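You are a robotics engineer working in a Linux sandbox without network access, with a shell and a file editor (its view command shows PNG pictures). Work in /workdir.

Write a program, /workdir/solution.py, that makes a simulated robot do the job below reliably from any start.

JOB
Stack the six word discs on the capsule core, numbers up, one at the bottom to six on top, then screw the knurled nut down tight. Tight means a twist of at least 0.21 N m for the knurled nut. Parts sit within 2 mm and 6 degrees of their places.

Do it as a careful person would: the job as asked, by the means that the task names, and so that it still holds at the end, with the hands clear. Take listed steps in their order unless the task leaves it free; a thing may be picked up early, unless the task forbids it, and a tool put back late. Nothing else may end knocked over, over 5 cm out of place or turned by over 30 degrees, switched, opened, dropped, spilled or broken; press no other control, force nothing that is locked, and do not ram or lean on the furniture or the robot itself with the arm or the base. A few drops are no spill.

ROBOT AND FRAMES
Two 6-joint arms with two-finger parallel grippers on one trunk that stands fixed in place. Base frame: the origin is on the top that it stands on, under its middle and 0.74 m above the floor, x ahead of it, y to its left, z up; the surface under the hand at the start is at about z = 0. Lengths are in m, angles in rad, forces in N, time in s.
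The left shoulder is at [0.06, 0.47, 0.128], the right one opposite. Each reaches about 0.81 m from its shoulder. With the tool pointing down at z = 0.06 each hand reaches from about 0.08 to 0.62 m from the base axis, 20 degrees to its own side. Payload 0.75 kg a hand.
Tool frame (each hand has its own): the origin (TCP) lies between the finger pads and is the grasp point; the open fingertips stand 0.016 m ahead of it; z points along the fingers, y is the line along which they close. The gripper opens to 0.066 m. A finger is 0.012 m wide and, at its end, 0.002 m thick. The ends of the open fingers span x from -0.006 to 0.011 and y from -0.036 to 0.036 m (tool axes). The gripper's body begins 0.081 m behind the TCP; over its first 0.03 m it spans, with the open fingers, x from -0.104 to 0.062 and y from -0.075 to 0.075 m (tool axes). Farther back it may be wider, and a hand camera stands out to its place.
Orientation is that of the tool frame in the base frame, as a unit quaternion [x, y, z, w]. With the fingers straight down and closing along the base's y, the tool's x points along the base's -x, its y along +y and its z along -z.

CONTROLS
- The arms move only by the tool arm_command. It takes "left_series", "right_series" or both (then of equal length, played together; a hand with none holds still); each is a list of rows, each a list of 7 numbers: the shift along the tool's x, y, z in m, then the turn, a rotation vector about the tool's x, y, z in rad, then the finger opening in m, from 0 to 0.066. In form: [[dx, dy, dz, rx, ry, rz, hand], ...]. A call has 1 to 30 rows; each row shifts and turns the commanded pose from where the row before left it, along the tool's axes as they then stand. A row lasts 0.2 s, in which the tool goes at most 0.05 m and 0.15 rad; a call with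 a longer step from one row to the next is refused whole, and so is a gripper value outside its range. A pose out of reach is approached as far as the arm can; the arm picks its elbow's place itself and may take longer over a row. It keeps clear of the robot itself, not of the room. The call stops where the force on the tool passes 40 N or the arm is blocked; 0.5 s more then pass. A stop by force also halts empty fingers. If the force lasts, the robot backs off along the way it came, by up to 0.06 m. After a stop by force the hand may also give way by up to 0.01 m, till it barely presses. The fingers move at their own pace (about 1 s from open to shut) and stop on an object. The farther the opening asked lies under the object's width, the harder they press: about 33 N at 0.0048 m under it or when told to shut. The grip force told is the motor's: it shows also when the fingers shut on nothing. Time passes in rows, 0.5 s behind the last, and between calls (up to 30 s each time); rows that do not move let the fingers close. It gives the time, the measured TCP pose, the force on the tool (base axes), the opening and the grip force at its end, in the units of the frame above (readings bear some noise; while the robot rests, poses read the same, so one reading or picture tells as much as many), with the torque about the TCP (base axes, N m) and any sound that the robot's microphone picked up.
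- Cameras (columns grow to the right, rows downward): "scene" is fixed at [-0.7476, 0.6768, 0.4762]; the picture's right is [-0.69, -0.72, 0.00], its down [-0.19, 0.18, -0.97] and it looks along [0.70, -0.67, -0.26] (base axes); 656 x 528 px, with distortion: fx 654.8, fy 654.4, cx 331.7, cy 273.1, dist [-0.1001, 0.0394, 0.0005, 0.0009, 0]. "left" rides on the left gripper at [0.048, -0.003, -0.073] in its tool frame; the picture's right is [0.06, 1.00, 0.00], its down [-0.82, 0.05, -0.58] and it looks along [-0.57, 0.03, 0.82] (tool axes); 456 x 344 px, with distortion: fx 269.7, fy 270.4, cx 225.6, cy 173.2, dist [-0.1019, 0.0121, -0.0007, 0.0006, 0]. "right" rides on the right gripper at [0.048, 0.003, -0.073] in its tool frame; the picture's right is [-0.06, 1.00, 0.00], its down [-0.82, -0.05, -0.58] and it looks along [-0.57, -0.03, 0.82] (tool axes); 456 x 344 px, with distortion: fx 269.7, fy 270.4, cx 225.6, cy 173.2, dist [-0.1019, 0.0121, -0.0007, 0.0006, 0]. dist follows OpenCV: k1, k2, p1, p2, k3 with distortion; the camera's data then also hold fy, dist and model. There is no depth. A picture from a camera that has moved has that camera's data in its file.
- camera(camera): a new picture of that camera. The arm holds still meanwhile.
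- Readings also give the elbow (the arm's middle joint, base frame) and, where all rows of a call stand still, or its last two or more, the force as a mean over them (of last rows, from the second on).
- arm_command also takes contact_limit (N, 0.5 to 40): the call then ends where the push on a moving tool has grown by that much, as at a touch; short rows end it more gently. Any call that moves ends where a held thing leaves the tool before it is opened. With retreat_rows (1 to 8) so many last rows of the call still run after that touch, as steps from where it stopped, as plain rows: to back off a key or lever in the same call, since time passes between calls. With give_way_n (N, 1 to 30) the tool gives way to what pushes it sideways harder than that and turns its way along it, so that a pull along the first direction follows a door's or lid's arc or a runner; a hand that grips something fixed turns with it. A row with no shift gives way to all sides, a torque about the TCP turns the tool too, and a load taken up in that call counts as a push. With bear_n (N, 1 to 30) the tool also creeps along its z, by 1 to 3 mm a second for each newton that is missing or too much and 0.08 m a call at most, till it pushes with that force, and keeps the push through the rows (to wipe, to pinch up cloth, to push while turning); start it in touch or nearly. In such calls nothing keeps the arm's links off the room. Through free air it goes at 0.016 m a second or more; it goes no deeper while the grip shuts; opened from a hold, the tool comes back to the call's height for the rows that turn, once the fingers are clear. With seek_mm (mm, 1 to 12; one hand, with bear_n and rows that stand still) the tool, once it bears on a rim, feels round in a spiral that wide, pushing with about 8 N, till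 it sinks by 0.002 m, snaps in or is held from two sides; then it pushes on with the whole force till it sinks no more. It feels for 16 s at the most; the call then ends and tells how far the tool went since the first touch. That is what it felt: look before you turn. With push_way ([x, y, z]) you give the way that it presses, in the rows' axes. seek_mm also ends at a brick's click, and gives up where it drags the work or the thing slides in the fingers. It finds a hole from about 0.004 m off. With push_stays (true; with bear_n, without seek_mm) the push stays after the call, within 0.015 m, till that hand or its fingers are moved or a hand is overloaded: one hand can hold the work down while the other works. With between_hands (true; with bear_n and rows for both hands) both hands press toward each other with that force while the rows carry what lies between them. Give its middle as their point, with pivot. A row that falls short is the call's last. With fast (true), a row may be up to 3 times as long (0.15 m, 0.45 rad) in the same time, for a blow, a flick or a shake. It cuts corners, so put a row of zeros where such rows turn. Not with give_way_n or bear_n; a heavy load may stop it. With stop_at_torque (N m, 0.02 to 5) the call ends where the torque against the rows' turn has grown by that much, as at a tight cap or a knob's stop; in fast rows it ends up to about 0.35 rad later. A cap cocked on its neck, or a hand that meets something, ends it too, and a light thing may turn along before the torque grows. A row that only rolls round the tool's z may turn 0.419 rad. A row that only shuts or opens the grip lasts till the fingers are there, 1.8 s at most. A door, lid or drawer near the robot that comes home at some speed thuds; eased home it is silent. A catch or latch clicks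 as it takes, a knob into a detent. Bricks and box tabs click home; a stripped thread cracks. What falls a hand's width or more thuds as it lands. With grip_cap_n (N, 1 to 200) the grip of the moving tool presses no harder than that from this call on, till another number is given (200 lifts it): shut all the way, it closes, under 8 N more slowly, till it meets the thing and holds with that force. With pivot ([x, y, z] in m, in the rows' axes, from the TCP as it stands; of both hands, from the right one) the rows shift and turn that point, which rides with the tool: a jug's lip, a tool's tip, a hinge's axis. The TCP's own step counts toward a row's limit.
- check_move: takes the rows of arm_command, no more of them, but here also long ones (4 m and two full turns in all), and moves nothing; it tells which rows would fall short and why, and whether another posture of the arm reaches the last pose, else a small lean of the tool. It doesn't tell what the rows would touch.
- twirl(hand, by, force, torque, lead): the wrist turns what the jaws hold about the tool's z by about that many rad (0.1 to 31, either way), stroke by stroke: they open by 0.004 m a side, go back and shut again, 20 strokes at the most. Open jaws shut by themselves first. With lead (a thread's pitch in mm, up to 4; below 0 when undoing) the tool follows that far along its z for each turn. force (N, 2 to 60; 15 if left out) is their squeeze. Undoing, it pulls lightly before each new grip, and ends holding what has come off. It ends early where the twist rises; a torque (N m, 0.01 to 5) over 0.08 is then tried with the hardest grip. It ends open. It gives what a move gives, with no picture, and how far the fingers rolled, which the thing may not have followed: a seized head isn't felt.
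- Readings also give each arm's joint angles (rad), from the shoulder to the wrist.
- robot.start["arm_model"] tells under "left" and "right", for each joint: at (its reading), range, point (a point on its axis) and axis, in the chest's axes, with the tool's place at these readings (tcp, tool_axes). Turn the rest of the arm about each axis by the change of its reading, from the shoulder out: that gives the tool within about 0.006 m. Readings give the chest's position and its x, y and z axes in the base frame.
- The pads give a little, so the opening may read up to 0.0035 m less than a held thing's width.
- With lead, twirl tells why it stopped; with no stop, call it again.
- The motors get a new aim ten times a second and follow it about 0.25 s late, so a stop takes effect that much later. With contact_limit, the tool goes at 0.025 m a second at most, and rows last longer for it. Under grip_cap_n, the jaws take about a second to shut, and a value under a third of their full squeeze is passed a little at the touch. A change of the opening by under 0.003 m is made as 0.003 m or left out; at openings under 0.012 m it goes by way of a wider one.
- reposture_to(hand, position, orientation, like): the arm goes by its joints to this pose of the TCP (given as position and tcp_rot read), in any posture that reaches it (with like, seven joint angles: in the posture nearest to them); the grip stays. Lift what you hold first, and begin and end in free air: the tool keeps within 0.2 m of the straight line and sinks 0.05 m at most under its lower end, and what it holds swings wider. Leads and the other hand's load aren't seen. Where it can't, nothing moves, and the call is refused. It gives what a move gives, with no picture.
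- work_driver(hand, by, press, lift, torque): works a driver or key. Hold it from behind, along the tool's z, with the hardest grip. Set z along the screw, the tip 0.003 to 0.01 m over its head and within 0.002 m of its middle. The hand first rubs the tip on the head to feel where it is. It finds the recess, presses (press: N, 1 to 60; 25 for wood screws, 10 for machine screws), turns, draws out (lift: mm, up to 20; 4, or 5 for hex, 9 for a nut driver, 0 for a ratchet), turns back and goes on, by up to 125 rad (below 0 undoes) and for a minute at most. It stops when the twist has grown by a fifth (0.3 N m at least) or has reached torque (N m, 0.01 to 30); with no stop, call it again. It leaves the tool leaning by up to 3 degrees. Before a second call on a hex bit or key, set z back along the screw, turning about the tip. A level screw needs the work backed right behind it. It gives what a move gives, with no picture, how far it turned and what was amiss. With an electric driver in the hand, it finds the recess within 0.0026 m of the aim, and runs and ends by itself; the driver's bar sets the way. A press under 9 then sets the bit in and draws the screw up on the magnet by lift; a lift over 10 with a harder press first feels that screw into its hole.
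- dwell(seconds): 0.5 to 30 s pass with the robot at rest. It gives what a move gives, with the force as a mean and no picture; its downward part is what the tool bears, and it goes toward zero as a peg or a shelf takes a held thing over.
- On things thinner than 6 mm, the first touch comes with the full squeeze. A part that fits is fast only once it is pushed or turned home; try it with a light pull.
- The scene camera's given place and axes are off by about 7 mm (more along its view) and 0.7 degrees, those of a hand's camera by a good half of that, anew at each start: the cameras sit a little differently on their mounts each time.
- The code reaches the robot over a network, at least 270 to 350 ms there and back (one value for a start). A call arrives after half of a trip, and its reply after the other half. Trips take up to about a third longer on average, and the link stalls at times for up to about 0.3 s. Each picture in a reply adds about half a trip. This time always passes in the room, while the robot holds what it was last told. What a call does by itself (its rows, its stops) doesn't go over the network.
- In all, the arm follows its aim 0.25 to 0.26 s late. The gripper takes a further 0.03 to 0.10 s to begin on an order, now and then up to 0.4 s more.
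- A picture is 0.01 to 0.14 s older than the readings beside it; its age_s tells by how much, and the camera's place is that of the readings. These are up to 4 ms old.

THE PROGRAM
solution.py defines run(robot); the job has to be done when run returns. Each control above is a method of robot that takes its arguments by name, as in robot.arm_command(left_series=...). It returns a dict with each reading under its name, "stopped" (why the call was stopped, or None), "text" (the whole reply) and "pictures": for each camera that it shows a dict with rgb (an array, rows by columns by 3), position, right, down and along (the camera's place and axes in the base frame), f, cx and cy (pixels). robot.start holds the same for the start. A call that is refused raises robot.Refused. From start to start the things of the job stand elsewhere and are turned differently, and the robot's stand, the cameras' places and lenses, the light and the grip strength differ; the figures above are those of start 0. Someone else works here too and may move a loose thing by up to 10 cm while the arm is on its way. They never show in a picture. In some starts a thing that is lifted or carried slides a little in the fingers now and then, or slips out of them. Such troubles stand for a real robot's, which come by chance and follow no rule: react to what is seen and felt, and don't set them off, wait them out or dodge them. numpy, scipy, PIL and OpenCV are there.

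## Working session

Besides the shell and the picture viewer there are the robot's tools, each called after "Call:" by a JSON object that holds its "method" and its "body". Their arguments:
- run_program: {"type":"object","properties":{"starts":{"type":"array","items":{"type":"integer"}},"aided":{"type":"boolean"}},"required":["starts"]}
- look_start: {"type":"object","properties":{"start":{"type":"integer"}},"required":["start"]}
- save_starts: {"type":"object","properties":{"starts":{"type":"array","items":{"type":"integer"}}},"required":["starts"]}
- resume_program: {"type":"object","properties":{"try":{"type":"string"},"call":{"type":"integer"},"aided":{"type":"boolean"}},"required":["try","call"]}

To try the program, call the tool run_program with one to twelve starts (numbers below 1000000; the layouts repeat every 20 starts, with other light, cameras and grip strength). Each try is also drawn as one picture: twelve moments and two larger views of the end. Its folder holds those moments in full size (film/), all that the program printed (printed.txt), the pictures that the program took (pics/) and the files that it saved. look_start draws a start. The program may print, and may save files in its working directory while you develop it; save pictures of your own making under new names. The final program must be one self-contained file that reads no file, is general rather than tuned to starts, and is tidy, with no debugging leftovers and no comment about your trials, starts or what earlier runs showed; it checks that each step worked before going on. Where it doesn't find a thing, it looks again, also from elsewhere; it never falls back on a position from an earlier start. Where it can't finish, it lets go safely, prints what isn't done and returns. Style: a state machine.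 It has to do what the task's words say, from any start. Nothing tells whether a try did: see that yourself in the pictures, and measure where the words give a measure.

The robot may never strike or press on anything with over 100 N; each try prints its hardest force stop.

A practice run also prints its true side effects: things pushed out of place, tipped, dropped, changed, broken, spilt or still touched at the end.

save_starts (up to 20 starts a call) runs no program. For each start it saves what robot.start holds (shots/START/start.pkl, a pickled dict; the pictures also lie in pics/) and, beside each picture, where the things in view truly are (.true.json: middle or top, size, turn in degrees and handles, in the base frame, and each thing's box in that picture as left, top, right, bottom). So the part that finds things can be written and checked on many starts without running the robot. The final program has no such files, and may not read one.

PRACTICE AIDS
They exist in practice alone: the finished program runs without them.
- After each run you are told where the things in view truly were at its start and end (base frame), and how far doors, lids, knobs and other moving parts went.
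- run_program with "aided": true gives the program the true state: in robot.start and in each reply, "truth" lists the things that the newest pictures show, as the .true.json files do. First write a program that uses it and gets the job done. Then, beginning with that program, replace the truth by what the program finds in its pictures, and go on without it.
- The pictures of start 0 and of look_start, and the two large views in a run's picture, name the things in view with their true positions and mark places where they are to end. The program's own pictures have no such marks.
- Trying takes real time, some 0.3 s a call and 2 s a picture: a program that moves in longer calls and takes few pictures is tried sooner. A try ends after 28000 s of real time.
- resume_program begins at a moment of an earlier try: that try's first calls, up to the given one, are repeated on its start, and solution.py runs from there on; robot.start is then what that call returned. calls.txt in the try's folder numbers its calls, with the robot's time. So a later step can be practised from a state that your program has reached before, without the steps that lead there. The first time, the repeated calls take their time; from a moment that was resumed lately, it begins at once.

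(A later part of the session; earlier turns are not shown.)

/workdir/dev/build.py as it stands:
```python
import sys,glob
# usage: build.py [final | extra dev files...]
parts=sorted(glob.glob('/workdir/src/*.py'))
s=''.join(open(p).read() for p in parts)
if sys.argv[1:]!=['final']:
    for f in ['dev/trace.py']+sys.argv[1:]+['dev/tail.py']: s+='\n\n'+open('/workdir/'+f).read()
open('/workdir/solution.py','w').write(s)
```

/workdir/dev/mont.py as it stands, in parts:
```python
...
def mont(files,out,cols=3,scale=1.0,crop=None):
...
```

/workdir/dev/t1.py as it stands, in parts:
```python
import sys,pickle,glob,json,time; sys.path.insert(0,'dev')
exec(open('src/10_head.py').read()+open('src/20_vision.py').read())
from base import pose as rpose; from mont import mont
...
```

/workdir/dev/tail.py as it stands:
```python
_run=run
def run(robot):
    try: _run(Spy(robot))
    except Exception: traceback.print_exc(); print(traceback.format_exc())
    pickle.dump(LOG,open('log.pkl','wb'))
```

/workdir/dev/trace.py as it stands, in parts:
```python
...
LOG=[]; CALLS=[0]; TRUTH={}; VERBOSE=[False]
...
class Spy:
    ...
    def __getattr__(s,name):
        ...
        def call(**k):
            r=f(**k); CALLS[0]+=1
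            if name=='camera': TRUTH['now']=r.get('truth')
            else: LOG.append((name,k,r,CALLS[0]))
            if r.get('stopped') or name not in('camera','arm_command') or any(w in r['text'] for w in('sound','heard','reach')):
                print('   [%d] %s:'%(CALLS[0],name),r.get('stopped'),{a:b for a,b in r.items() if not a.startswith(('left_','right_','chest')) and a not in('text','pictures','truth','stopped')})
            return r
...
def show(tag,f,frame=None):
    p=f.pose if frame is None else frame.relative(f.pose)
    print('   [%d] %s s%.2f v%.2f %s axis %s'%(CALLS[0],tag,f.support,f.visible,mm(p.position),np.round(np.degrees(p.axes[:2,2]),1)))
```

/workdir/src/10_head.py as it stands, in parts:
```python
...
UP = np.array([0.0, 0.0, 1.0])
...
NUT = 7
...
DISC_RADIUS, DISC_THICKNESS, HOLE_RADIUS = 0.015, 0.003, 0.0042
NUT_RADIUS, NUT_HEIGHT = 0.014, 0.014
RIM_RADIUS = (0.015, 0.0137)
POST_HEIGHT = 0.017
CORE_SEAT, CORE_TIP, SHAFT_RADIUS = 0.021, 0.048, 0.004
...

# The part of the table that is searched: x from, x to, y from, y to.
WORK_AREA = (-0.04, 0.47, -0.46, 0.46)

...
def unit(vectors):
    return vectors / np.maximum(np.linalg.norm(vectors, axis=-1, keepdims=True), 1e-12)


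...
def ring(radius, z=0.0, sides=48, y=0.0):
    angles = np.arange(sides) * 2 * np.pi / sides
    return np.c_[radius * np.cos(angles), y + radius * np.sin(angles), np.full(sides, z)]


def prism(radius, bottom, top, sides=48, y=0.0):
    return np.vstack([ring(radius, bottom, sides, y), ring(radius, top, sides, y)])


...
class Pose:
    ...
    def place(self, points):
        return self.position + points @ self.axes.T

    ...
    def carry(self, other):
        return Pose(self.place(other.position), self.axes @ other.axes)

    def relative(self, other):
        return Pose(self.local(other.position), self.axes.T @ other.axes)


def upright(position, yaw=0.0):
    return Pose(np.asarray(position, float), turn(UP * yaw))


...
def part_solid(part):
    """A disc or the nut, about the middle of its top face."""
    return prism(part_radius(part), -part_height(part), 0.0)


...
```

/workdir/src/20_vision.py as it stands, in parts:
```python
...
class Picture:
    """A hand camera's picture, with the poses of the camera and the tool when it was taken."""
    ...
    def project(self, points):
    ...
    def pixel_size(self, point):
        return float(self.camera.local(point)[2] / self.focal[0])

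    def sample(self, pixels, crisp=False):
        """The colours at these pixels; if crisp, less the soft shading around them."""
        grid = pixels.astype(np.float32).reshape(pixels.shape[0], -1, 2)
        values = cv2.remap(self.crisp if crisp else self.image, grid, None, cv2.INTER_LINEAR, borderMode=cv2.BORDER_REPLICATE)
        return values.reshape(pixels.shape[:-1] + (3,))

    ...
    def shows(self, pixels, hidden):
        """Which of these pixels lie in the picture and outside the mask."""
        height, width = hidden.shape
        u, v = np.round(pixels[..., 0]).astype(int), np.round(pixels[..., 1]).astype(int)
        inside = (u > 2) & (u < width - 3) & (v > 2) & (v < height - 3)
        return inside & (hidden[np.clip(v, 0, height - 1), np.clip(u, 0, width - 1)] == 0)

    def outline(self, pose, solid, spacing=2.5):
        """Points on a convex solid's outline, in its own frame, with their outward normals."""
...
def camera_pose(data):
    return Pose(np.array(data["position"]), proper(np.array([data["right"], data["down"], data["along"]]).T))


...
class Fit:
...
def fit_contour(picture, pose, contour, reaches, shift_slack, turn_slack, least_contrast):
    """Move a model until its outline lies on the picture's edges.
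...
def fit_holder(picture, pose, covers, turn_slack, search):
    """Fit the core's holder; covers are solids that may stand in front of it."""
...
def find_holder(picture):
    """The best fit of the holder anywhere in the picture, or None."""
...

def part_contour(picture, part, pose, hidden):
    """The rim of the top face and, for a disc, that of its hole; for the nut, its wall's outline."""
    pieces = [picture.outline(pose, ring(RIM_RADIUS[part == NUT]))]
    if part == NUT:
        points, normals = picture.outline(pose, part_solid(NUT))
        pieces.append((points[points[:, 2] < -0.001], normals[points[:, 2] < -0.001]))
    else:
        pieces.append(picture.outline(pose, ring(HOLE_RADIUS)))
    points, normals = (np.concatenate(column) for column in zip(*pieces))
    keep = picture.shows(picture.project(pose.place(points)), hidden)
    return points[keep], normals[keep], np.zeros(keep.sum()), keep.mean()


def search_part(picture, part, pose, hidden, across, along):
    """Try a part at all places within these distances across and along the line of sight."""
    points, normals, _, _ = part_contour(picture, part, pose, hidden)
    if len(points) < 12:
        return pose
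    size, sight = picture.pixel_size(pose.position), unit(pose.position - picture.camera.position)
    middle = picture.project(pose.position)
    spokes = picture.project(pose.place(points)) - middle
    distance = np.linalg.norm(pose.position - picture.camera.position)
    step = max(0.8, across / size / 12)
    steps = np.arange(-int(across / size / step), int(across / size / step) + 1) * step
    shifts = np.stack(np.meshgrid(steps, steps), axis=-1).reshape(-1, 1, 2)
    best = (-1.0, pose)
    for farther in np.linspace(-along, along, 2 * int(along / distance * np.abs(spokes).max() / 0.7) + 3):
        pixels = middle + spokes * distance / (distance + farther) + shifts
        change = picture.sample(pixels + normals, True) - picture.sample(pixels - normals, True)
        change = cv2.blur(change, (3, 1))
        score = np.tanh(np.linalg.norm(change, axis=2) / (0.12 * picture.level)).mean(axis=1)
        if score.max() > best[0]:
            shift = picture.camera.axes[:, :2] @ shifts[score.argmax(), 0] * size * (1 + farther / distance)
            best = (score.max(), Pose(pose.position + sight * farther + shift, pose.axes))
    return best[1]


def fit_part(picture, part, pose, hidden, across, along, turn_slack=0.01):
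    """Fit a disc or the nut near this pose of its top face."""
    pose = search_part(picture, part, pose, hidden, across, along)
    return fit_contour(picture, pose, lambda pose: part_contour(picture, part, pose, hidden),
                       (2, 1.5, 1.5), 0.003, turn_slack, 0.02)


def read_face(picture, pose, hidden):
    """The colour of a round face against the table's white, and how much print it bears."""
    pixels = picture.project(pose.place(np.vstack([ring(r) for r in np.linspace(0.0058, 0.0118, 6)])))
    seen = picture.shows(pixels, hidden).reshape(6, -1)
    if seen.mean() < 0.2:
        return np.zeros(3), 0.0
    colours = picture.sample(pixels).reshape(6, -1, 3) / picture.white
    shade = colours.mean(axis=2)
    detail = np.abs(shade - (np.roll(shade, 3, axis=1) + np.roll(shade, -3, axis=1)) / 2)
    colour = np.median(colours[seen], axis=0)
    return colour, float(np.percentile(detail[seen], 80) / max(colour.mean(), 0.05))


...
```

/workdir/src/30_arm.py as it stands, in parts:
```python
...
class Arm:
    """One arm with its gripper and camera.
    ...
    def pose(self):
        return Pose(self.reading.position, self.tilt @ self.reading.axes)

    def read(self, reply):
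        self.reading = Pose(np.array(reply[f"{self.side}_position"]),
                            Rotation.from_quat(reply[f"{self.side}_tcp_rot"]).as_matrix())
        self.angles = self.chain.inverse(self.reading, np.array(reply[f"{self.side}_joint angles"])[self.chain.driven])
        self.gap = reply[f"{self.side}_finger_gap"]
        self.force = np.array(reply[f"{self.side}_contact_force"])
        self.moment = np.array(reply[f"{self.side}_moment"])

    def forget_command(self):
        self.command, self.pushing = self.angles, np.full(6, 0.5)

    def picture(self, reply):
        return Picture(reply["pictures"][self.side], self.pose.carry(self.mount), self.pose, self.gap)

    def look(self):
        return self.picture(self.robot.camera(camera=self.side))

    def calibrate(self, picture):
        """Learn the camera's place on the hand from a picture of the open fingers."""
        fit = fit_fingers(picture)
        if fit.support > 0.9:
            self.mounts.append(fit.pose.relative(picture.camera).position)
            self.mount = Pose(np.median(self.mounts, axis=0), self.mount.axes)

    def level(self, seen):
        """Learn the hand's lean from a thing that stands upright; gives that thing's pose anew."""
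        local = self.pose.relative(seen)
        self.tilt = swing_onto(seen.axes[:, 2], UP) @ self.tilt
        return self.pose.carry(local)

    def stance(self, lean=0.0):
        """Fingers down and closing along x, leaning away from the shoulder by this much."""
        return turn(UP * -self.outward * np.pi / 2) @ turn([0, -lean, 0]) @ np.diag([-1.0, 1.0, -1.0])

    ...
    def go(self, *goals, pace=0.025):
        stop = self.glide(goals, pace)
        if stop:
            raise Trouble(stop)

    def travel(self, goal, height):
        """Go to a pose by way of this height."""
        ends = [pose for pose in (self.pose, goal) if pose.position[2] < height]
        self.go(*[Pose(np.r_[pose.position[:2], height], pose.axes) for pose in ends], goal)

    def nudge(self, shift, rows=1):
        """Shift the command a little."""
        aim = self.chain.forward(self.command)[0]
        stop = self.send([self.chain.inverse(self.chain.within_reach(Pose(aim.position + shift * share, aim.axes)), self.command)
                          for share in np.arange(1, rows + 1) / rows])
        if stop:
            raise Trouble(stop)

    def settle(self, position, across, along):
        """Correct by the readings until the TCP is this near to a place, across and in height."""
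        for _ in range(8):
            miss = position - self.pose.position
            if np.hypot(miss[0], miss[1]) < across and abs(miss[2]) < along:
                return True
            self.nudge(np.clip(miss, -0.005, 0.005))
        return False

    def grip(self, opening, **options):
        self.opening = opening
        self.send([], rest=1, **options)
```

```bash
cd /workdir && ls runs/009_start21/pics/*.png | xargs -n1 basename | tr '\n' ' '; cat dev/mont.py; python - <<'E'
import sys; sys.path.insert(0,'dev')
from mont import mont
d='runs/009_start21/pics/'
import glob
fs=sorted(glob.glob(d+'*.png'))
sel=[d+f for f in('000_left.png','002_left.png','008_left.png','020_left.png','022_left.png','024_left.png','031_left.png','034_left.png','144_left.png','146_left.png','160_left.png','163_left.png')]
mont(sel,'dev/m.png',4,1)
E
```

```text
000_left.png 000_right.png 000_scene.png 002_left.png 005_right.png 008_left.png 010_left.png 017_left.png 024_left.png 027_left.png 030_left.png 038_left.png 042_left.png 044_left.png 047_left.png 049_left.png 052_left.png 054_left.png 064_left.png 067_left.png 070_left.png 076_left.png 078_left.png 081_left.png 083_left.png 094_left.png 098_left.png 100_left.png 103_left.png 114_left.png 117_left.png 119_left.png 128_left.png 132_left.png 134_left.png 139_left.png 141_left.png 143_left.png 146_left.png 156_left.png 159_left.png 161_left.png 167_left.png 169_left.png 171_left.png 174_left.png 189_left.png 192_left.png import sys,cv2,numpy as np
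def mont(files,out,cols=3,scale=1.0,crop=None):
    ims=[]
    for f in files:
        im=cv2.imread(f) if isinstance(f,str) else f
        if crop: im=im[crop[1]:crop[3],crop[0]:crop[2]]
        im=cv2.resize(im,None,fx=scale,fy=scale,interpolation=cv2.INTER_CUBIC)
        if isinstance(f,str): cv2.putText(im,f.split('/')[-1][:-4],(3,12),0,0.45,(0,255,255),1)
        ims.append(im)
    h=max(i.shape[0] for i in ims); w=max(i.shape[1] for i in ims)
    ims=[cv2.copyMakeBorder(i,0,h-i.shape[0],0,w-i.shape[1],0) for i in ims]
    while len(ims)%cols: ims.append(np.zeros_like(ims[0]))
    cv2.imwrite(out,np.vstack([np.hstack(ims[i:i+cols]) for i in range(0,len(ims),cols)]))
if __name__=='__main__':
    mont(sys.argv[4:],sys.argv[1],int(sys.argv[2]),float(sys.argv[3]))[ WARN:0@0.019] global loadsave.cpp:275 findDecoder imread_('runs/009_start21/pics/020_left.png'): can't open/read file: check file path/integrity
Traceback (most recent call last):
  File "<stdin>", line 7, in <module>
  File "/workdir/dev/mont.py", line 7, in mont
    im=cv2.resize(im,None,fx=scale,fy=scale,interpolation=cv2.INTER_CUBIC)
cv2.error: OpenCV(4.12.0) /io/opencv/modules/imgproc/src/resize.cpp:4208: error: (-215:Assertion failed) !ssize.empty() in function 'resize'
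```

View /workdir/dev/m.png

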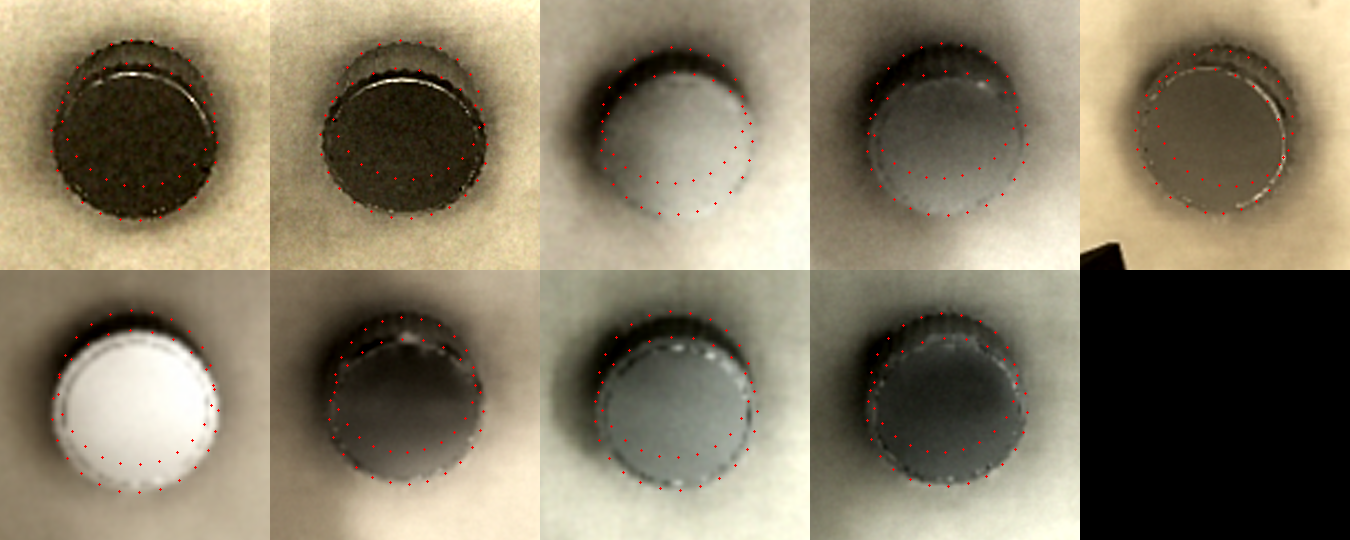

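```bash
cd /workdir && cat > dev/lg.py <<'E'
import sys,pickle,glob,time; sys.path.insert(0,'/workdir/dev')
exec(''.join(open(f).read() for f in sorted(glob.glob('/workdir/src/*.py'))))
from mont import mont
np.set_printoptions(precision=1,suppress=True,linewidth=220)
def mm(v): return np.round(np.asarray(v)*1000,1)
def load(run):
    f=glob.glob(f'/workdir/runs/{run}*/log.pkl')[0]; return pickle.load(open(f,'rb'))
def looks(run):
    for x in load(run):
        if x[0]=='look':
            p=Picture(x[2],Pose(*x[3][0]),Pose(*x[3][1]),x[4]); p.side=x[1]; p.truth=x[5]; p.call=x[6]; p.extra=x[7] if len(x)>7 else None; yield p
def bgr(p,label=None):
    im=np.ascontiguousarray(p.image[:,:,::-1]).astype(np.uint8); cv2.putText(im,label or f'{p.call} {p.side}',(3,12),0,0.45,(0,255,255),1); return im
def dots(im,p,pts,col=(0,0,255),s=1):
    for u,v in p.project(pts): cv2.circle(im,(int(round((u+.5)*s-.5)),int(round((v+.5)*s-.5))),0 if s<2 else 1,col,-1)
if __name__=='__main__':
    want=[int(a) for a in sys.argv[2:]]
    ims=[bgr(p) for p in looks(sys.argv[1]) if p.call in want]
    mont(ims,'/workdir/dev/m.png',min(4,len(ims)),1)
E
python dev/lg.py 009 0 2 8 20 22 24 34 144 146 160 163; tail -5 runs/009_start21/calls.txt
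```

```text
160 223.6 s camera
161 225.9 s arm_command
162 228.2 s arm_command
163 228.5 s camera
164 233.6 s arm_command
```

View /workdir/dev/m.png

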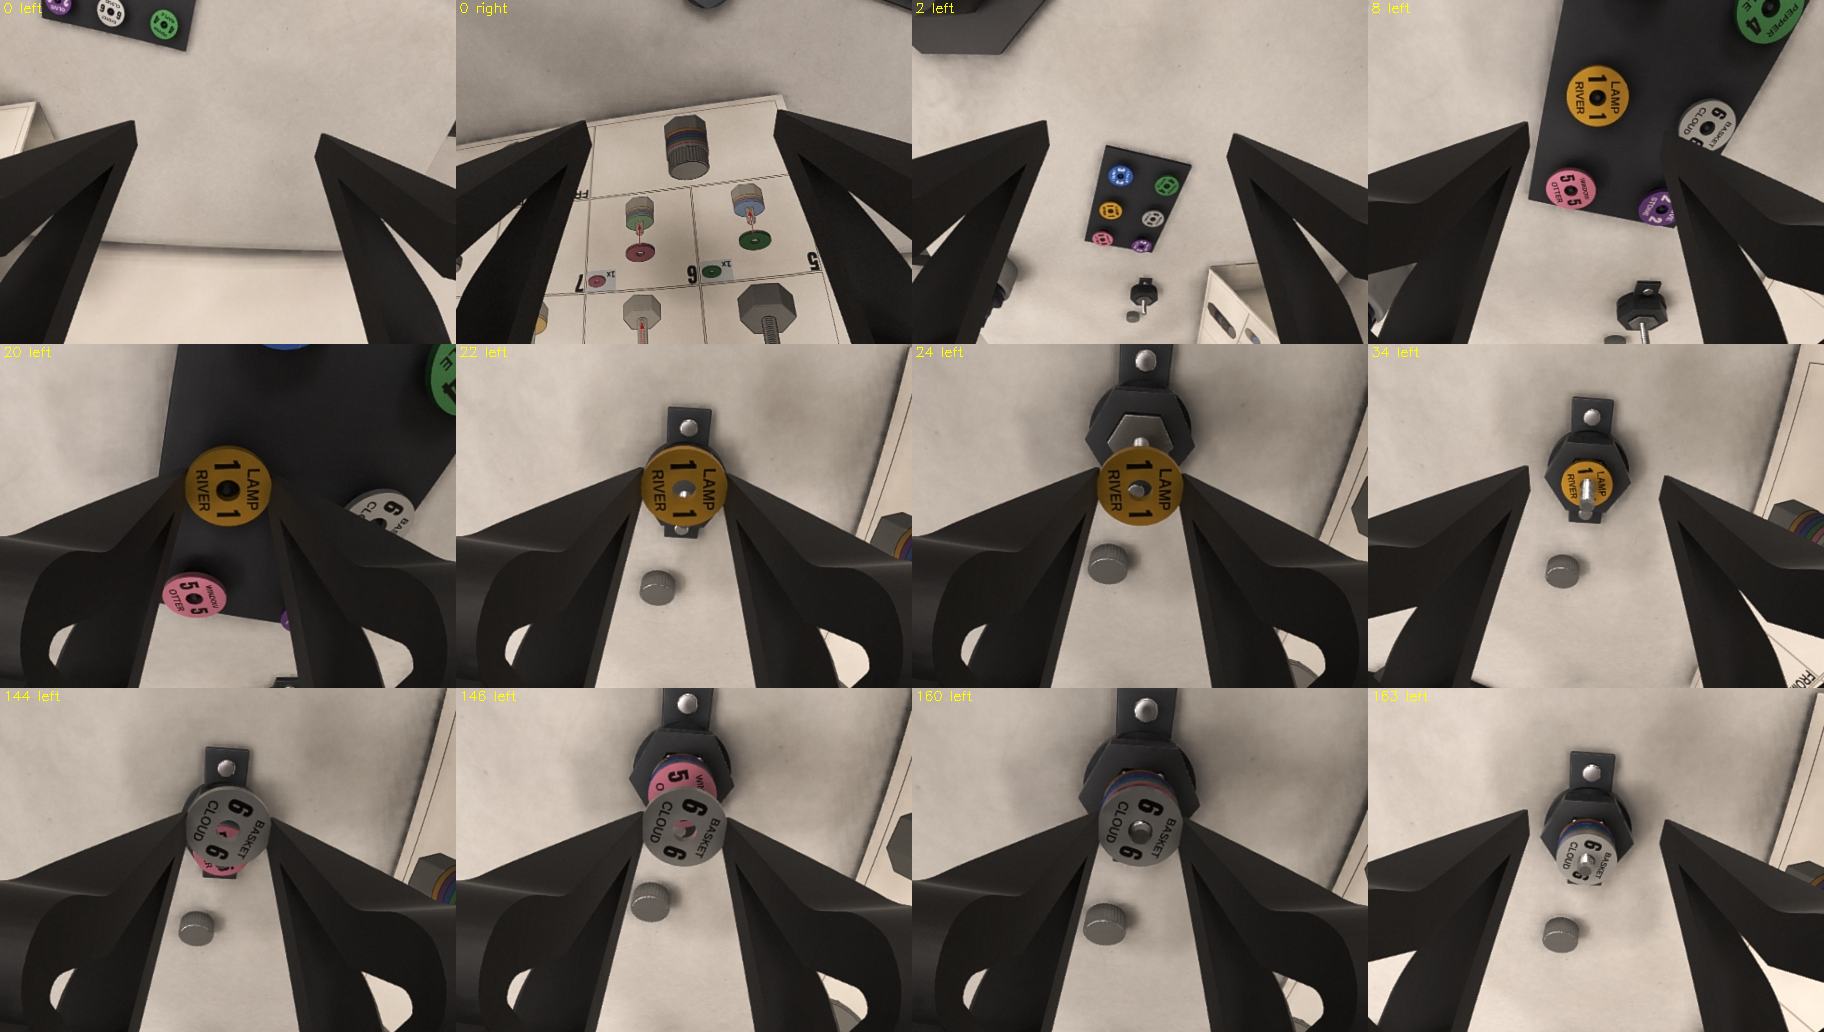

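```bash
cd /workdir && cat >> dev/trace.py <<'E'
def resumed(robot,run):
    import glob
    st=pickle.load(open(glob.glob(f'/workdir/runs/{run}*/log.pkl')[0],'rb'))[0][1]
    now=robot.start; print('resume keys',[k for k in now if not k.startswith(('left_','right_'))]); robot.start=st
    arms=[Arm(robot,s) for s in('left','right')]
    robot.start=now
    for a in arms: a.read(now); a.forget_command()
    return arms,st
E
cat > dev/p5.py <<'E'
def run(robot):
    VERBOSE[0]=True
    arms,st=resumed(robot,'009'); T=st['truth']; a=arms[1]; R=a.stance()
    nut=[np.array(t['centre'])+[0,0,.007] for t in T if t['name']=='knurled nut'][0]
    core=[np.array(t['centre'])*[1,1,0] for t in T if t['name']=='capsule core'][0]
    a.calibrate(a.look()); print(mm(a.mounts))
    a.go(Pose(core+[0,-.03,.11],R)); p=a.look(); f=find_holder(p); show('holder',f); holder=a.level(f.pose)
    k=NUT; hold=np.array([0.0,0,0.006]); P=upright(nut); a.opening=0.048
    a.travel(Pose(P.position+UP*.045-R@hold,R),0.1)
    p=a.look(); f=fit_part(p,k,P,p.fingers,0.015,0.02); show('over',f); P=f.pose
    a.go(Pose(P.position+UP*.012-R@hold,R),pace=.01)
    p=a.look(); f=fit_part(p,k,P,p.fingers,0.006,0.006); show('near',f); P=f.pose
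    a.go(Pose(P.position-R@hold,R),pace=.006); a.settle(P.position-R@hold,.0008,.0015)
    p=a.look(); f=fit_part(p,k,P,p.fingers,0.004,0.004); show('at',f); show('tool',f,a.pose); P=f.pose
    a.settle(P.position-R@hold,.0008,.0015)
    a.grip(0.0); print('gap',a.gap, LOG[-1][2]['right_grasp_force'])
    p=a.look(); f=fit_part(p,k,P,p.fingers,0.003,0.003,0.02); show('shut',f,a.pose); held=a.pose.relative(f.pose)
    def goal(height): return Pose(holder.position+[0,0,CORE_TIP+height+NUT_HEIGHT]-R@held.position,R)
    a.travel(goal(0.03),0.095)
    for st in range(2):
        p=a.look(); f=fit_part(p,k,a.pose.carry(held),p.fingers,0.003,0.003,0.02); show('held',f,a.pose); held=a.pose.relative(f.pose)
        covers=[f.pose.place(part_solid(k)),holder.place(prism(DISC_RADIUS,CORE_SEAT,CORE_SEAT+.018))]
        h=fit_holder(p,holder,covers,(0.03,0.03,0.05) if st==0 else 0.005,0.01 if st==0 else 0.003); show('holder',h)
        holder=a.level(h.pose) if st==0 else h.pose
        if st==0: a.go(goal(.02),goal(.011),pace=.008)
    tip=holder.place(UP*CORE_TIP); off=a.pose.carry(held).place(-UP*NUT_HEIGHT)-a.pose.position
    for s in range(10):
        e=a.pose.position+off-tip; print('     e',mm(e),a.force,CALLS[0])
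        if e[2]<-.005: break
        a.nudge(-e*[1,1,0]*(e[2]>-.001)-UP*.0025)
    a.look()
    print('before twirl',CALLS[0],'tip',tip,'off',off)
    for k in range(4):
        r=robot.twirl(hand='right',by=12.0,force=15,torque=0.35,lead=1.25); print(r['text']); a.read(r); print('     e',mm(a.pose.position+off-tip)); a.look()
E
python dev/build.py dev/p5.py
```

```text
(no output)
```

Call:
{"method": "resume_program", "body": {"try": "009_start21", "call": 164, "aided": true}}

```text
start 21: the program ran to its end; ended at 263 s after 23 calls; force stops 1, the hardest at 42 N; side effects: none; picture: runs/010_start21/film.png
truly, at the start (base frame, m): word disc middle [0.22, 0.176, 0.019], turned -85.0 degrees; word disc middle [0.267, 0.105, 0.019], turned -103.0 degrees; word disc middle [0.231, 0.234, 0.019], turned -94.0 degrees; word disc middle [0.29, 0.223, 0.019], turned -121.0 degrees; word disc middle [0.208, 0.117, 0.019], turned -76.0 degrees; word disc middle [0.279, 0.164, 0.019], turned -112.0 degrees; knurled nut middle [0.269, -0.144, 0.007], turned 97.0 degrees; capsule core middle [0.285, -0.05, 0.028], turned -90.0 degrees; capsule leaflet middle [0.519, -0.158, 0.133], turned -82.0 degrees; disc stand middle [0.249, 0.17, 0.01], turned -101.0 degrees
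truly, at the end (base frame, m): word disc middle [0.285, -0.05, 0.023], turned -81.0 degrees; word disc middle [0.285, -0.05, 0.026], turned -104.0 degrees; word disc middle [0.285, -0.05, 0.029], turned -94.0 degrees; word disc middle [0.285, -0.05, 0.032], turned -122.0 degrees; word disc middle [0.285, -0.05, 0.035], turned -75.0 degrees; word disc middle [0.285, -0.05, 0.038], turned -106.0 degrees; knurled nut middle [0.269, -0.144, 0.007], turned 97.0 degrees; capsule core middle [0.285, -0.05, 0.028], turned -90.0 degrees; capsule leaflet middle [0.519, -0.158, 0.133], turned -82.0 degrees; disc stand middle [0.249, 0.17, 0.01], turned -101.0 degrees
tures', 'arm_model']
[[ 44.3   3.2 -70.4]
 [ 44.3   3.2 -70.4]]
   [2] r -> [285. -80. 110.] err [ 0.9 -0.3 -1.1] [-0.4  0.1 -0.2] F [-3.4 -6.7 -1.4] gap 66.0
   [3] holder s0.83 v1.00 [288.7 -54.6   0.5] axis [-0.1  1.9]
   [4] r -> [ 269. -144.   65.] err [ 0.8 -3.7  0.1] [ 0.  -0.3  0.3] F [0.3 1.  2.6] gap 47.9
   [5] over s0.85 v1.00 [ 271.2 -145.7   14.9] axis [-0.1 -0.4]
   [6] r -> [ 271.2 -145.7   32.9] err [ 1.   1.6 -0. ] [ 0.1 -0.4  0.5] F [1.3 0.9 2.2] gap 47.9
   [7] near s0.69 v1.00 [ 271.8 -143.1    9.9] axis [-0.3 -0.4]
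   [8] r -> [ 271.8 -143.1   15.9] err [1.2 0.7 1.1] [-0.5  0.   0.6] F [-0.1  0.3  6. ] gap 47.9
   [17] at s0.55 v1.00 [ 270.6 -142.4    9.5] axis [-0.2 -0.5]
   [17] tool s0.55 v1.00 [-0.4  2.1  7.7] axis [-0.6 -0.8]
   [23] arm_command: stopped in row 1 (right hand): the force on the tool passed its limit at 42 N (the readings are from after the stop); the commanded pose is now the measured one {'time': 263.2, "right joints allow a turn about the tool's z of": [3.491, -2.443], 'stops so far': '1, the hardest at 42 N', 'stopped in row 1 (right hand)': 'the force on the tool passed its limit at 42 N (the readings are from after the stop); the commanded pose is now the measured one'}
Traceback (most recent call last):
  File "solution.py", line 767, in run
    try: _run(Spy(robot))
         ~~~~^^^^^^^^^^^^
  File "solution.py", line 743, in run
    a.settle(P.position-R@hold,.0008,.0015)
    ~~~~~~~~^^^^^^^^^^^^^^^^^^^^^^^^^^^^^^^
  File "solution.py", line 678, in settle
    self.nudge(np.clip(miss, -0.005, 0.005))
    ~~~~~~~~~~^^^^^^^^^^^^^^^^^^^^^^^^^^^^^^
  File "solution.py", line 670, in nudge
    raise Trouble(stop)
<run_path>.Trouble: stopped in row 1 (right hand): the force on the tool passed its limit at 42 N (the readings are from after the stop); the commanded pose is now the measured one
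Traceback (most recent call last):
  File "solution.py", line 767, in run
    try: _run(Spy(robot))
         ~~~~^^^^^^^^^^^^
  File "solution.py", line 743, in run
    a.settle(P.position-R@hold,.0008,.0015)
    ~~~~~~~~^^^^^^^^^^^^^^^^^^^^^^^^^^^^^^^
  File "solution.py", line 678, in settle
    self.nudge(np.clip(miss, -0.005, 0.005))
    ~~~~~~~~~~^^^^^^^^^^^^^^^^^^^^^^^^^^^^^^
  File "solution.py", line 670, in nudge
    raise Trouble(stop)
<run_path>.Trouble: stopped in row 1 (right hand): the force on the tool passed its limit at 42 N (the readings are from after the stop); the commanded pose is now the measured one
```

```bash
cd /workdir && ls runs; cat runs/010*/printed.txt | grep -v '^left_\|^chest'
```

```text
002_start1
003_start1
004_start13
005_start0
005_start2
005_start3
005_start5
006_start21
006_start30
007_start21
008_start21
009_start21
010_start21
resume keys ['stopped', 'text', 'time', "left joints allow a turn about the tool's z of", 'chest position', 'chest axes', 'truth', 'pictures', 'arm_model']
[[ 44.3   3.2 -70.4]
 [ 44.3   3.2 -70.4]]
   [2] r -> [285. -80. 110.] err [ 0.9 -0.3 -1.1] [-0.4  0.1 -0.2] F [-3.4 -6.7 -1.4] gap 66.0
   [3] holder s0.83 v1.00 [288.7 -54.6   0.5] axis [-0.1  1.9]
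   [4] r -> [ 269. -144.   65.] err [ 0.8 -3.7  0.1] [ 0.  -0.3  0.3] F [0.3 1.  2.6] gap 47.9
   [5] over s0.85 v1.00 [ 271.2 -145.7   14.9] axis [-0.1 -0.4]
   [6] r -> [ 271.2 -145.7   32.9] err [ 1.   1.6 -0. ] [ 0.1 -0.4  0.5] F [1.3 0.9 2.2] gap 47.9
   [7] near s0.69 v1.00 [ 271.8 -143.1    9.9] axis [-0.3 -0.4]
   [8] r -> [ 271.8 -143.1   15.9] err [1.2 0.7 1.1] [-0.5  0.   0.6] F [-0.1  0.3  6. ] gap 47.9
   [17] at s0.55 v1.00 [ 270.6 -142.4    9.5] axis [-0.2 -0.5]
   [17] tool s0.55 v1.00 [-0.4  2.1  7.7] axis [-0.6 -0.8]
   [23] arm_command: stopped in row 1 (right hand): the force on the tool passed its limit at 42 N (the readings are from after the stop); the commanded pose is now the measured one {'time': 263.2, "right joints allow a turn about the tool's z of": [3.491, -2.443], 'stops so far': '1, the hardest at 42 N', 'stopped in row 1 (right hand)': 'the force on the tool passed its limit at 42 N (the readings are from after the stop); the commanded pose is now the measured one'}
Traceback (most recent call last):
  File "solution.py", line 767, in run
    try: _run(Spy(robot))
         ~~~~^^^^^^^^^^^^
  File "solution.py", line 743, in run
    a.settle(P.position-R@hold,.0008,.0015)
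    ~~~~~~~~^^^^^^^^^^^^^^^^^^^^^^^^^^^^^^^
  File "solution.py", line 678, in settle
    self.nudge(np.clip(miss, -0.005, 0.005))
    ~~~~~~~~~~^^^^^^^^^^^^^^^^^^^^^^^^^^^^^^
  File "solution.py", line 670, in nudge
    raise Trouble(stop)
<run_path>.Trouble: stopped in row 1 (right hand): the force on the tool passed its limit at 42 N (the readings are from after the stop); the commanded pose is now the measured one
Traceback (most recent call last):
  File "solution.py", line 767, in run
    try: _run(Spy(robot))
         ~~~~^^^^^^^^^^^^
  File "solution.py", line 743, in run
    a.settle(P.position-R@hold,.0008,.0015)
    ~~~~~~~~^^^^^^^^^^^^^^^^^^^^^^^^^^^^^^^
  File "solution.py", line 678, in settle
    self.nudge(np.clip(miss, -0.005, 0.005))
    ~~~~~~~~~~^^^^^^^^^^^^^^^^^^^^^^^^^^^^^^
  File "solution.py", line 670, in nudge
    raise Trouble(stop)
<run_path>.Trouble: stopped in row 1 (right hand): the force on the tool passed its limit at 42 N (the readings are from after the stop); the commanded pose is now the measured one
```

```bash
cd /workdir && cat > dev/n1.py <<'E'
from lg import *
ims=[]
est={5:[271.2,-145.7,14.9],7:[271.8,-143.1,9.9],17:[270.6,-142.4,9.5]}
for p in looks('010'):
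    if p.call in est:
        P=upright(np.array(est[p.call])/1000);u,v=np.round(p.project(P.position-UP*.005)).astype(int)
        for ov in(0,1):
            im=cv2.resize(bgr(p),None,fx=4,fy=4,interpolation=cv2.INTER_CUBIC)
            if ov:
                dots(im,p,P.place(ring(.0137)),s=4);dots(im,p,P.place(ring(.014,-.014)),(0,255,0),s=4)
            ims.append(im[(v-55)*4:(v+55)*4,(u-55)*4:(u+55)*4])
mont(ims[0::2]+ims[1::2],'dev/m.png',3,1)
E
python dev/n1.py
```

```text
(no output)
```

View /workdir/dev/m.png

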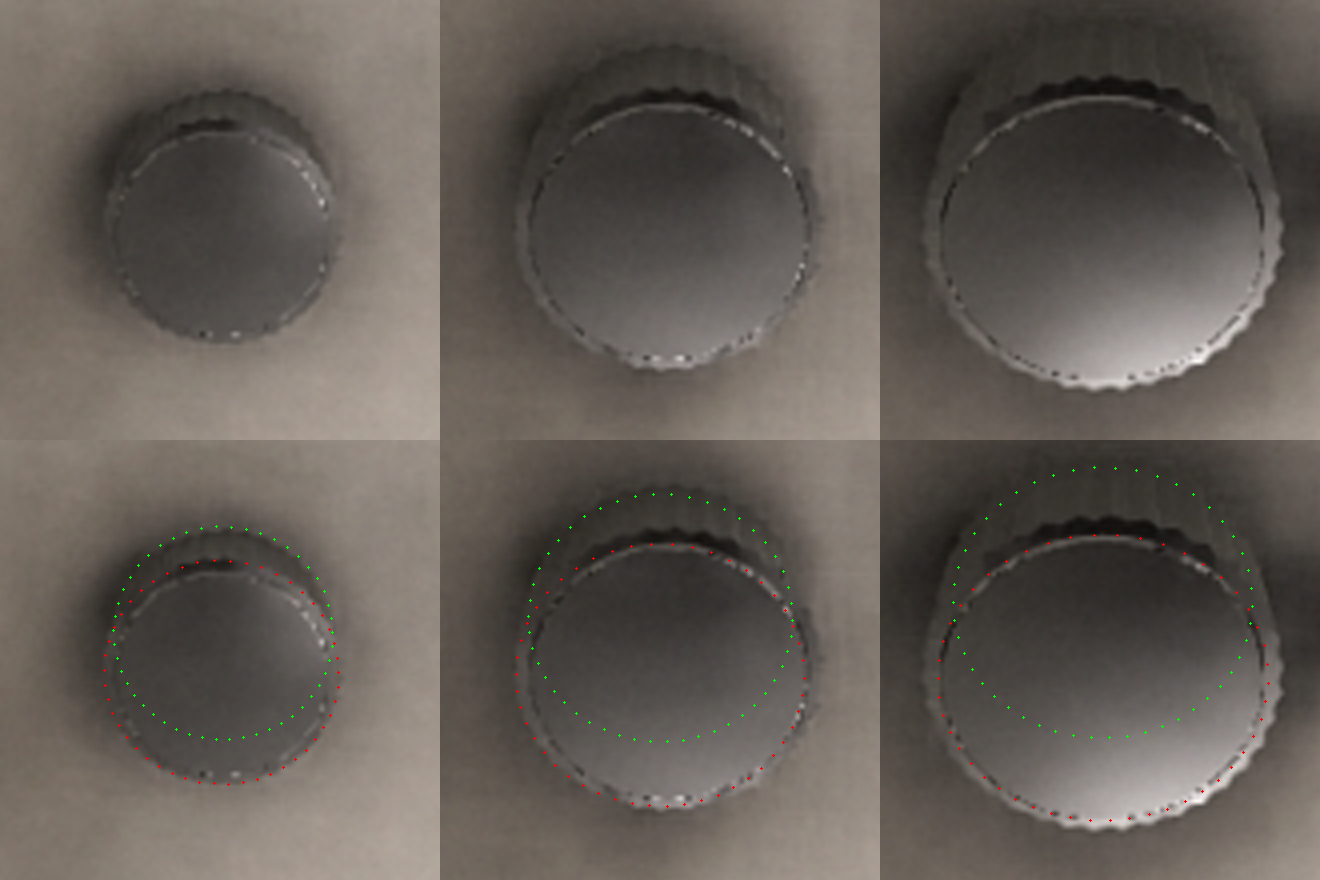

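```bash
cd /workdir && python - <<'E'
s=open('src/20_vision.py').read()
a=s.index('def part_contour');b=s.index('def read_face')
s=s[:a]+'''def part_contour(picture, part, pose, hidden):
    """A disc's rim and hole; the nut's flat top, the knurl's upper edge and the wall's outline."""
    if part == NUT:
        points, normals = picture.outline(pose, prism(KNURL_RADIUS, NUT_BEVEL - NUT_HEIGHT, -NUT_BEVEL))
        wall = points[:, 2] < -2 * NUT_BEVEL
        pieces = [picture.outline(pose, ring(NUT_FLAT_RADIUS)), picture.outline(pose, ring(KNURL_RADIUS, -NUT_BEVEL)),
                  (points[wall], normals[wall])]
    else:
        pieces = [picture.outline(pose, ring(radius)) for radius in (DISC_RADIUS, HOLE_RADIUS)]
    points, normals = (np.concatenate(column) for column in zip(*pieces))
    keep = picture.shows(picture.project(pose.place(points)), hidden)
    return points[keep], normals[keep], np.zeros(keep.sum()), keep.mean()


def search_part(picture, part, pose, hidden, across, along, grain=0.8):
    """Try a part at all places within these distances across and along the line of sight."""
    points, normals, _, visible = part_contour(picture, part, pose, hidden)
    if len(points) < 12:
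        return Fit(pose, 0.0, 0.0)
    size, sight = picture.pixel_size(pose.position), unit(pose.position - picture.camera.position)
    middle = picture.project(pose.position)
    spokes = picture.project(pose.place(points)) - middle
    distance = np.linalg.norm(pose.position - picture.camera.position)
    step = max(grain, across / size / 12)
    steps = np.arange(-int(across / size / step), int(across / size / step) + 1) * step
    shifts = np.stack(np.meshgrid(steps, steps), axis=-1).reshape(-1, 1, 2)
    best = Fit(pose, -1.0, visible)
    for farther in np.linspace(-along, along, 2 * int(along / distance * np.abs(spokes).max() / grain) + 3):
        pixels = middle + spokes * distance / (distance + farther) + shifts
        inner, on, outer = (picture.sample(pixels + offset * normals, True) for offset in (-1.2, 0, 1.2))
        contrast = (cv2.blur(outer - inner, (3, 1)) ** 2).sum(axis=2)
        if part == NUT:
            contrast += 2 * ((outer + inner - 2 * on) ** 2).sum(axis=2)
        score = np.tanh(np.sqrt(contrast) / (0.12 * picture.level)).mean(axis=1)
        if score.max() > best.support:
            shift = picture.camera.axes[:, :2] @ shifts[score.argmax(), 0] * size * (1 + farther / distance)
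            best = Fit(Pose(pose.position + sight * farther + shift, pose.axes), float(score.max()), visible)
    return best


def fit_part(picture, part, pose, hidden, across, along, turn_slack=0.01):
    """Fit a disc or the nut near this pose of its top face."""
    pose = search_part(picture, part, pose, hidden, across, along).pose
    if part == NUT:
        size = picture.pixel_size(pose.position)
        return search_part(picture, part, pose, hidden, 1.6 * size, 8 * size, 0.2)
    return fit_contour(picture, pose, lambda pose: part_contour(picture, part, pose, hidden),
                       (2, 1.5, 1.5), 0.003, turn_slack, 0.02)


'''+s[b:]
open('src/20_vision.py','w').write(s)
s=open('src/10_head.py').read()
s=s.replace("RIM_RADIUS = (0.015, 0.0137)\n","NUT_FLAT_RADIUS, KNURL_RADIUS, NUT_BEVEL = 0.0126, 0.0138, 0.0011\n")
open('src/10_head.py','w').write(s)
E
cat > dev/n1.py <<'E'
from lg import *
ims=[]
est={5:[271.2,-145.7,14.9],7:[271.8,-143.1,9.9],17:[270.6,-142.4,9.5]}
for p in looks('010'):
    if p.call in est:
        t=time.time();f=fit_part(p,NUT,upright(np.array(est[p.call])/1000),p.fingers,.004,.012);P=f.pose;print(mm(P.position),f.support,time.time()-t)
        u,v=np.round(p.project(P.position-UP*.005)).astype(int)
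        im=cv2.resize(bgr(p),None,fx=4,fy=4,interpolation=cv2.INTER_CUBIC)
        dots(im,p,P.place(part_contour(p,NUT,P,p.fingers)[0][::2]),s=4)
        ims.append(im[(v-55)*4:(v+55)*4,(u-55)*4:(u+55)*4])
mont(ims,'dev/m.png',3,1)
E
python dev/n1.py
```

```text
[ 270.9 -145.8   16.2] 0.8373584747314453 0.0815744400024414
[ 271.  -145.2   13.2] 0.8473406434059143 0.16065764427185059
[ 270.3 -145.9   16.1] 0.878708004951477 0.24647068977355957
```

View /workdir/dev/m.png

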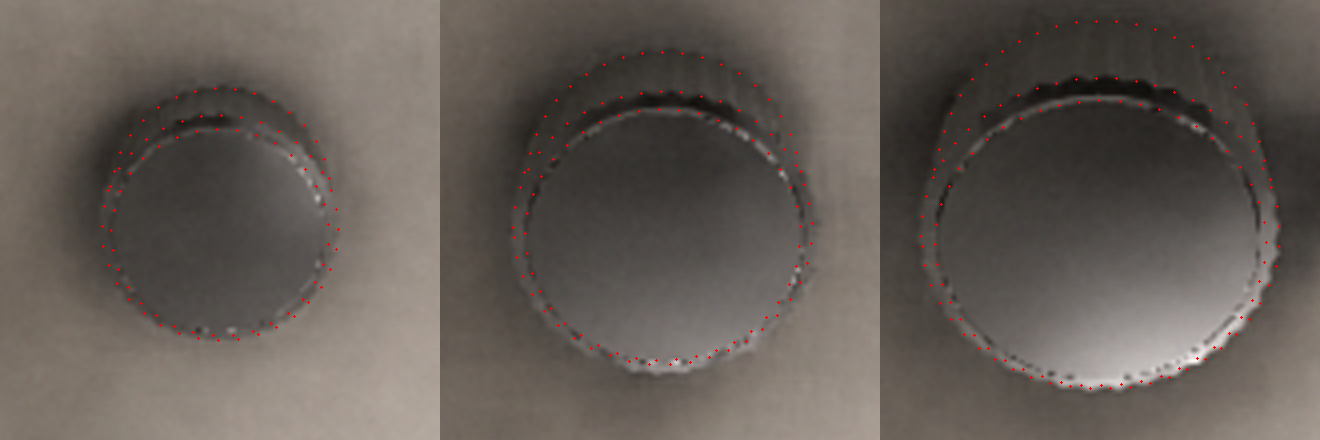

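```bash
cd /workdir && python - <<'E'
s=open('src/30_arm.py').read()
s=s.replace('''                return True
            self.nudge(np.clip(miss, -0.005, 0.005))
''','''                return True
            if self.force[2] > BEARING_FORCE and miss[2] < 0:
                break
            self.nudge(np.clip(miss, -0.004, 0.004))
''')
open('src/30_arm.py','w').write(s)
s=open('src/10_head.py').read()
s=s.replace('''
# The part of the table that is searched''','''BEARING_FORCE = 7.0

# The part of the table that is searched''').replace("])\nBEARING","])\nBEARING")
open('src/10_head.py','w').write(s)
s=open('dev/trace.py').read()
s=s[:s.index('def resumed')]
s=s.replace("and a not in('text','pictures','truth','stopped')","and a not in('text','pictures','truth','stopped') and 'joints allow' not in a")
open('dev/trace.py','w').write(s)
s=open('dev/p5.py').read()
s=s.replace("arms,st=resumed(robot,'009'); T=st['truth'];","arms=[Arm(robot,s) for s in('left','right')]; T=robot.start['truth'];")
open('dev/p5.py','w').write(s)
s=open('dev/tail.py').read().replace("traceback.print_exc(); ","")
open('dev/tail.py','w').write(s)
E
python dev/build.py dev/p5.py
```

```text
(no output)
```

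Call:
{"method": "resume_program", "body": {"try": "009_start21", "call": 164, "aided": true}}

```text
start 21: the program ran to its end; ended at 234 s after 0 calls; force stops 0; side effects: none; picture: runs/011_start21/film.png
truly, at the start (base frame, m): word disc middle [0.22, 0.176, 0.019], turned -85.0 degrees; word disc middle [0.267, 0.105, 0.019], turned -103.0 degrees; word disc middle [0.231, 0.234, 0.019], turned -94.0 degrees; word disc middle [0.29, 0.223, 0.019], turned -121.0 degrees; word disc middle [0.208, 0.117, 0.019], turned -76.0 degrees; word disc middle [0.279, 0.164, 0.019], turned -112.0 degrees; knurled nut middle [0.269, -0.144, 0.007], turned 97.0 degrees; capsule core middle [0.285, -0.05, 0.028], turned -90.0 degrees; capsule leaflet middle [0.519, -0.158, 0.133], turned -82.0 degrees; disc stand middle [0.249, 0.17, 0.01], turned -101.0 degrees
truly, at the end (base frame, m): word disc middle [0.285, -0.05, 0.023], turned -81.0 degrees; word disc middle [0.285, -0.05, 0.026], turned -104.0 degrees; word disc middle [0.285, -0.05, 0.029], turned -94.0 degrees; word disc middle [0.285, -0.05, 0.032], turned -122.0 degrees; word disc middle [0.285, -0.05, 0.035], turned -75.0 degrees; word disc middle [0.285, -0.05, 0.038], turned -106.0 degrees; knurled nut middle [0.269, -0.144, 0.007], turned 97.0 degrees; disc stand middle [0.249, 0.17, 0.01], turned -101.0 degrees; capsule leaflet middle [0.519, -0.158, 0.133], turned -82.0 degrees; capsule core middle [0.285, -0.05, 0.028], turned -90.0 degrees; boxed capsule kit middle [0.573, -0.517, 0.066], turned -89.0 degrees; boxed capsule kit middle [0.577, -0.52, 0.022], turned -90.0 degrees
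Traceback (most recent call last):
  File "solution.py", line 768, in run
    try: _run(Spy(robot))
         ~~~~^^^^^^^^^^^^
  File "solution.py", line 732, in run
    arms=[Arm(robot,s) for s in('left','right')]; T=robot.start['truth']; a=arms[1]; R=a.stance()
          ~~~^^^^^^^^^
  File "solution.py", line 572, in __init__
    self.mount = self.pose.relative(camera_pose(robot.start["pictures"][side]))
                                                ~~~~~~~~~~~~~~~~~~~~~~~^^^^^^
KeyError: 'left'
```

```bash
cd /workdir && cat runs/011*/printed.txt | grep -v '^left_\|^chest\|elbow'
```

```text
Traceback (most recent call last):
  File "solution.py", line 768, in run
    try: _run(Spy(robot))
         ~~~~^^^^^^^^^^^^
  File "solution.py", line 732, in run
    arms=[Arm(robot,s) for s in('left','right')]; T=robot.start['truth']; a=arms[1]; R=a.stance()
          ~~~^^^^^^^^^
  File "solution.py", line 572, in __init__
    self.mount = self.pose.relative(camera_pose(robot.start["pictures"][side]))
                                                ~~~~~~~~~~~~~~~~~~~~~~~^^^^^^
KeyError: 'left'
```

```bash
cd /workdir && python - <<'E'
s=open('src/30_arm.py').read()
s=s.replace('''        self.mount = self.pose.relative(camera_pose(robot.start["pictures"][side]))
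        self.calibrate(self.picture(robot.start))
''','''        reply = robot.camera(camera=side)
        self.mount = self.pose.relative(camera_pose(reply["pictures"][side]))
        self.calibrate(self.picture(reply))
''')
open('src/30_arm.py','w').write(s)
E
python dev/build.py dev/p5.py
```

```text
(no output)
```

Call:
{"method": "resume_program", "body": {"try": "009_start21", "call": 164, "aided": true}}

```text
start 21: the program ran to its end; ended at 262 s after 22 calls; force stops 0; side effects: none; picture: runs/012_start21/film.png
truly, at the start (base frame, m): word disc middle [0.22, 0.176, 0.019], turned -85.0 degrees; word disc middle [0.267, 0.105, 0.019], turned -103.0 degrees; word disc middle [0.231, 0.234, 0.019], turned -94.0 degrees; word disc middle [0.29, 0.223, 0.019], turned -121.0 degrees; word disc middle [0.208, 0.117, 0.019], turned -76.0 degrees; word disc middle [0.279, 0.164, 0.019], turned -112.0 degrees; knurled nut middle [0.269, -0.144, 0.007], turned 97.0 degrees; capsule core middle [0.285, -0.05, 0.028], turned -90.0 degrees; capsule leaflet middle [0.519, -0.158, 0.133], turned -82.0 degrees; disc stand middle [0.249, 0.17, 0.01], turned -101.0 degrees
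truly, at the end (base frame, m): word disc middle [0.285, -0.05, 0.023], turned -81.0 degrees; word disc middle [0.285, -0.05, 0.026], turned -104.0 degrees; word disc middle [0.285, -0.05, 0.029], turned -94.0 degrees; word disc middle [0.285, -0.05, 0.032], turned -122.0 degrees; word disc middle [0.285, -0.05, 0.035], turned -75.0 degrees; word disc middle [0.285, -0.05, 0.038], turned -106.0 degrees; knurled nut middle [0.264, -0.145, 0.007], turned 104.0 degrees; capsule core middle [0.285, -0.05, 0.028], turned -90.0 degrees; capsule leaflet middle [0.519, -0.158, 0.133], turned -82.0 degrees; disc stand middle [0.249, 0.17, 0.01], turned -101.0 degrees
[[ 44.3   3.  -70.5]
 [ 44.3   3.  -70.5]]
   [4] r -> [285. -80. 110.] err [ 1.2 -0.1 -0.9] [-0.5  0.2 -0.2] F [-3.5 -6.7 -1.4] gap 66.0
   [5] holder s0.79 v1.00 [288.8 -54.7   0.5] axis [-0.3  1.9]
   [6] r -> [ 269. -144.   65.] err [ 0.8 -4.2 -0.2] [ 0.1 -0.1 -0.2] F [0.7 1.6 2.7] gap 47.9
   [7] over s0.84 v1.00 [ 271.  -145.6   14.6] axis [0. 0.]
   [8] r -> [ 271.  -145.6   32.6] err [1.2 1.3 0.1] [ 0.1 -0.1 -0.2] F [1.4 0.8 2.2] gap 47.9
   [9] near s0.84 v1.00 [ 270.8 -146.3   16.4] axis [0. 0.]
   [10] r -> [ 270.8 -146.3   22.4] err [ 0.6  1.3 -0.3] [ 0.2 -0.1 -0.2] F [0.  0.5 2.2] gap 47.9
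   [16] at s0.88 v1.00 [ 270.7 -145.9   15. ] axis [0. 0.]
   [16] tool s0.88 v1.00 [0.2 0.  8.6] axis [0.2 0.2]
gap 0.027 26.8
   [21] shut s0.90 v0.70 [-0.3 -0.2  4.5] axis [0.1 0.1]
   [22] arm_command: stopped in row 6 (right hand): the held thing left the tool; the commanded pose is now the measured one {'time': 261.7, 'stopped in row 6 (right hand)': 'the held thing left the tool; the commanded pose is now the measured one'}
   [22] r -> [288.1 -51.3  97.9] err [-15.5 -90.5   0.1] [-0.  -0.2 -0.2] F [-0.6  0.1  0. ] gap 0.0
Traceback (most recent call last):
  File "solution.py", line 769, in run
    try: _run(Spy(robot))
         ~~~~^^^^^^^^^^^^
  File "solution.py", line 749, in run
    a.travel(goal(0.03),0.095)
    ~~~~~~~~^^^^^^^^^^^^^^^^^^
  File "solution.py", line 670, in travel
    self.go(*[Pose(np.r_[pose.position[:2], height], pose.axes) for pose in ends], goal)
    ~~~~~~~^^^^^^^^^^^^^^^^^^^^^^^^^^^^^^^^^^^^^^^^^^^^^^^^^^^^^^^^^^^^^^^^^^^^^^^^^^^^^
  File "solution.py", line 665, in go
    raise Trouble(stop)
<run_path>.Trouble: stopped in row 6 (right hand): the held thing left the tool; the commanded pose is now the measured one
```

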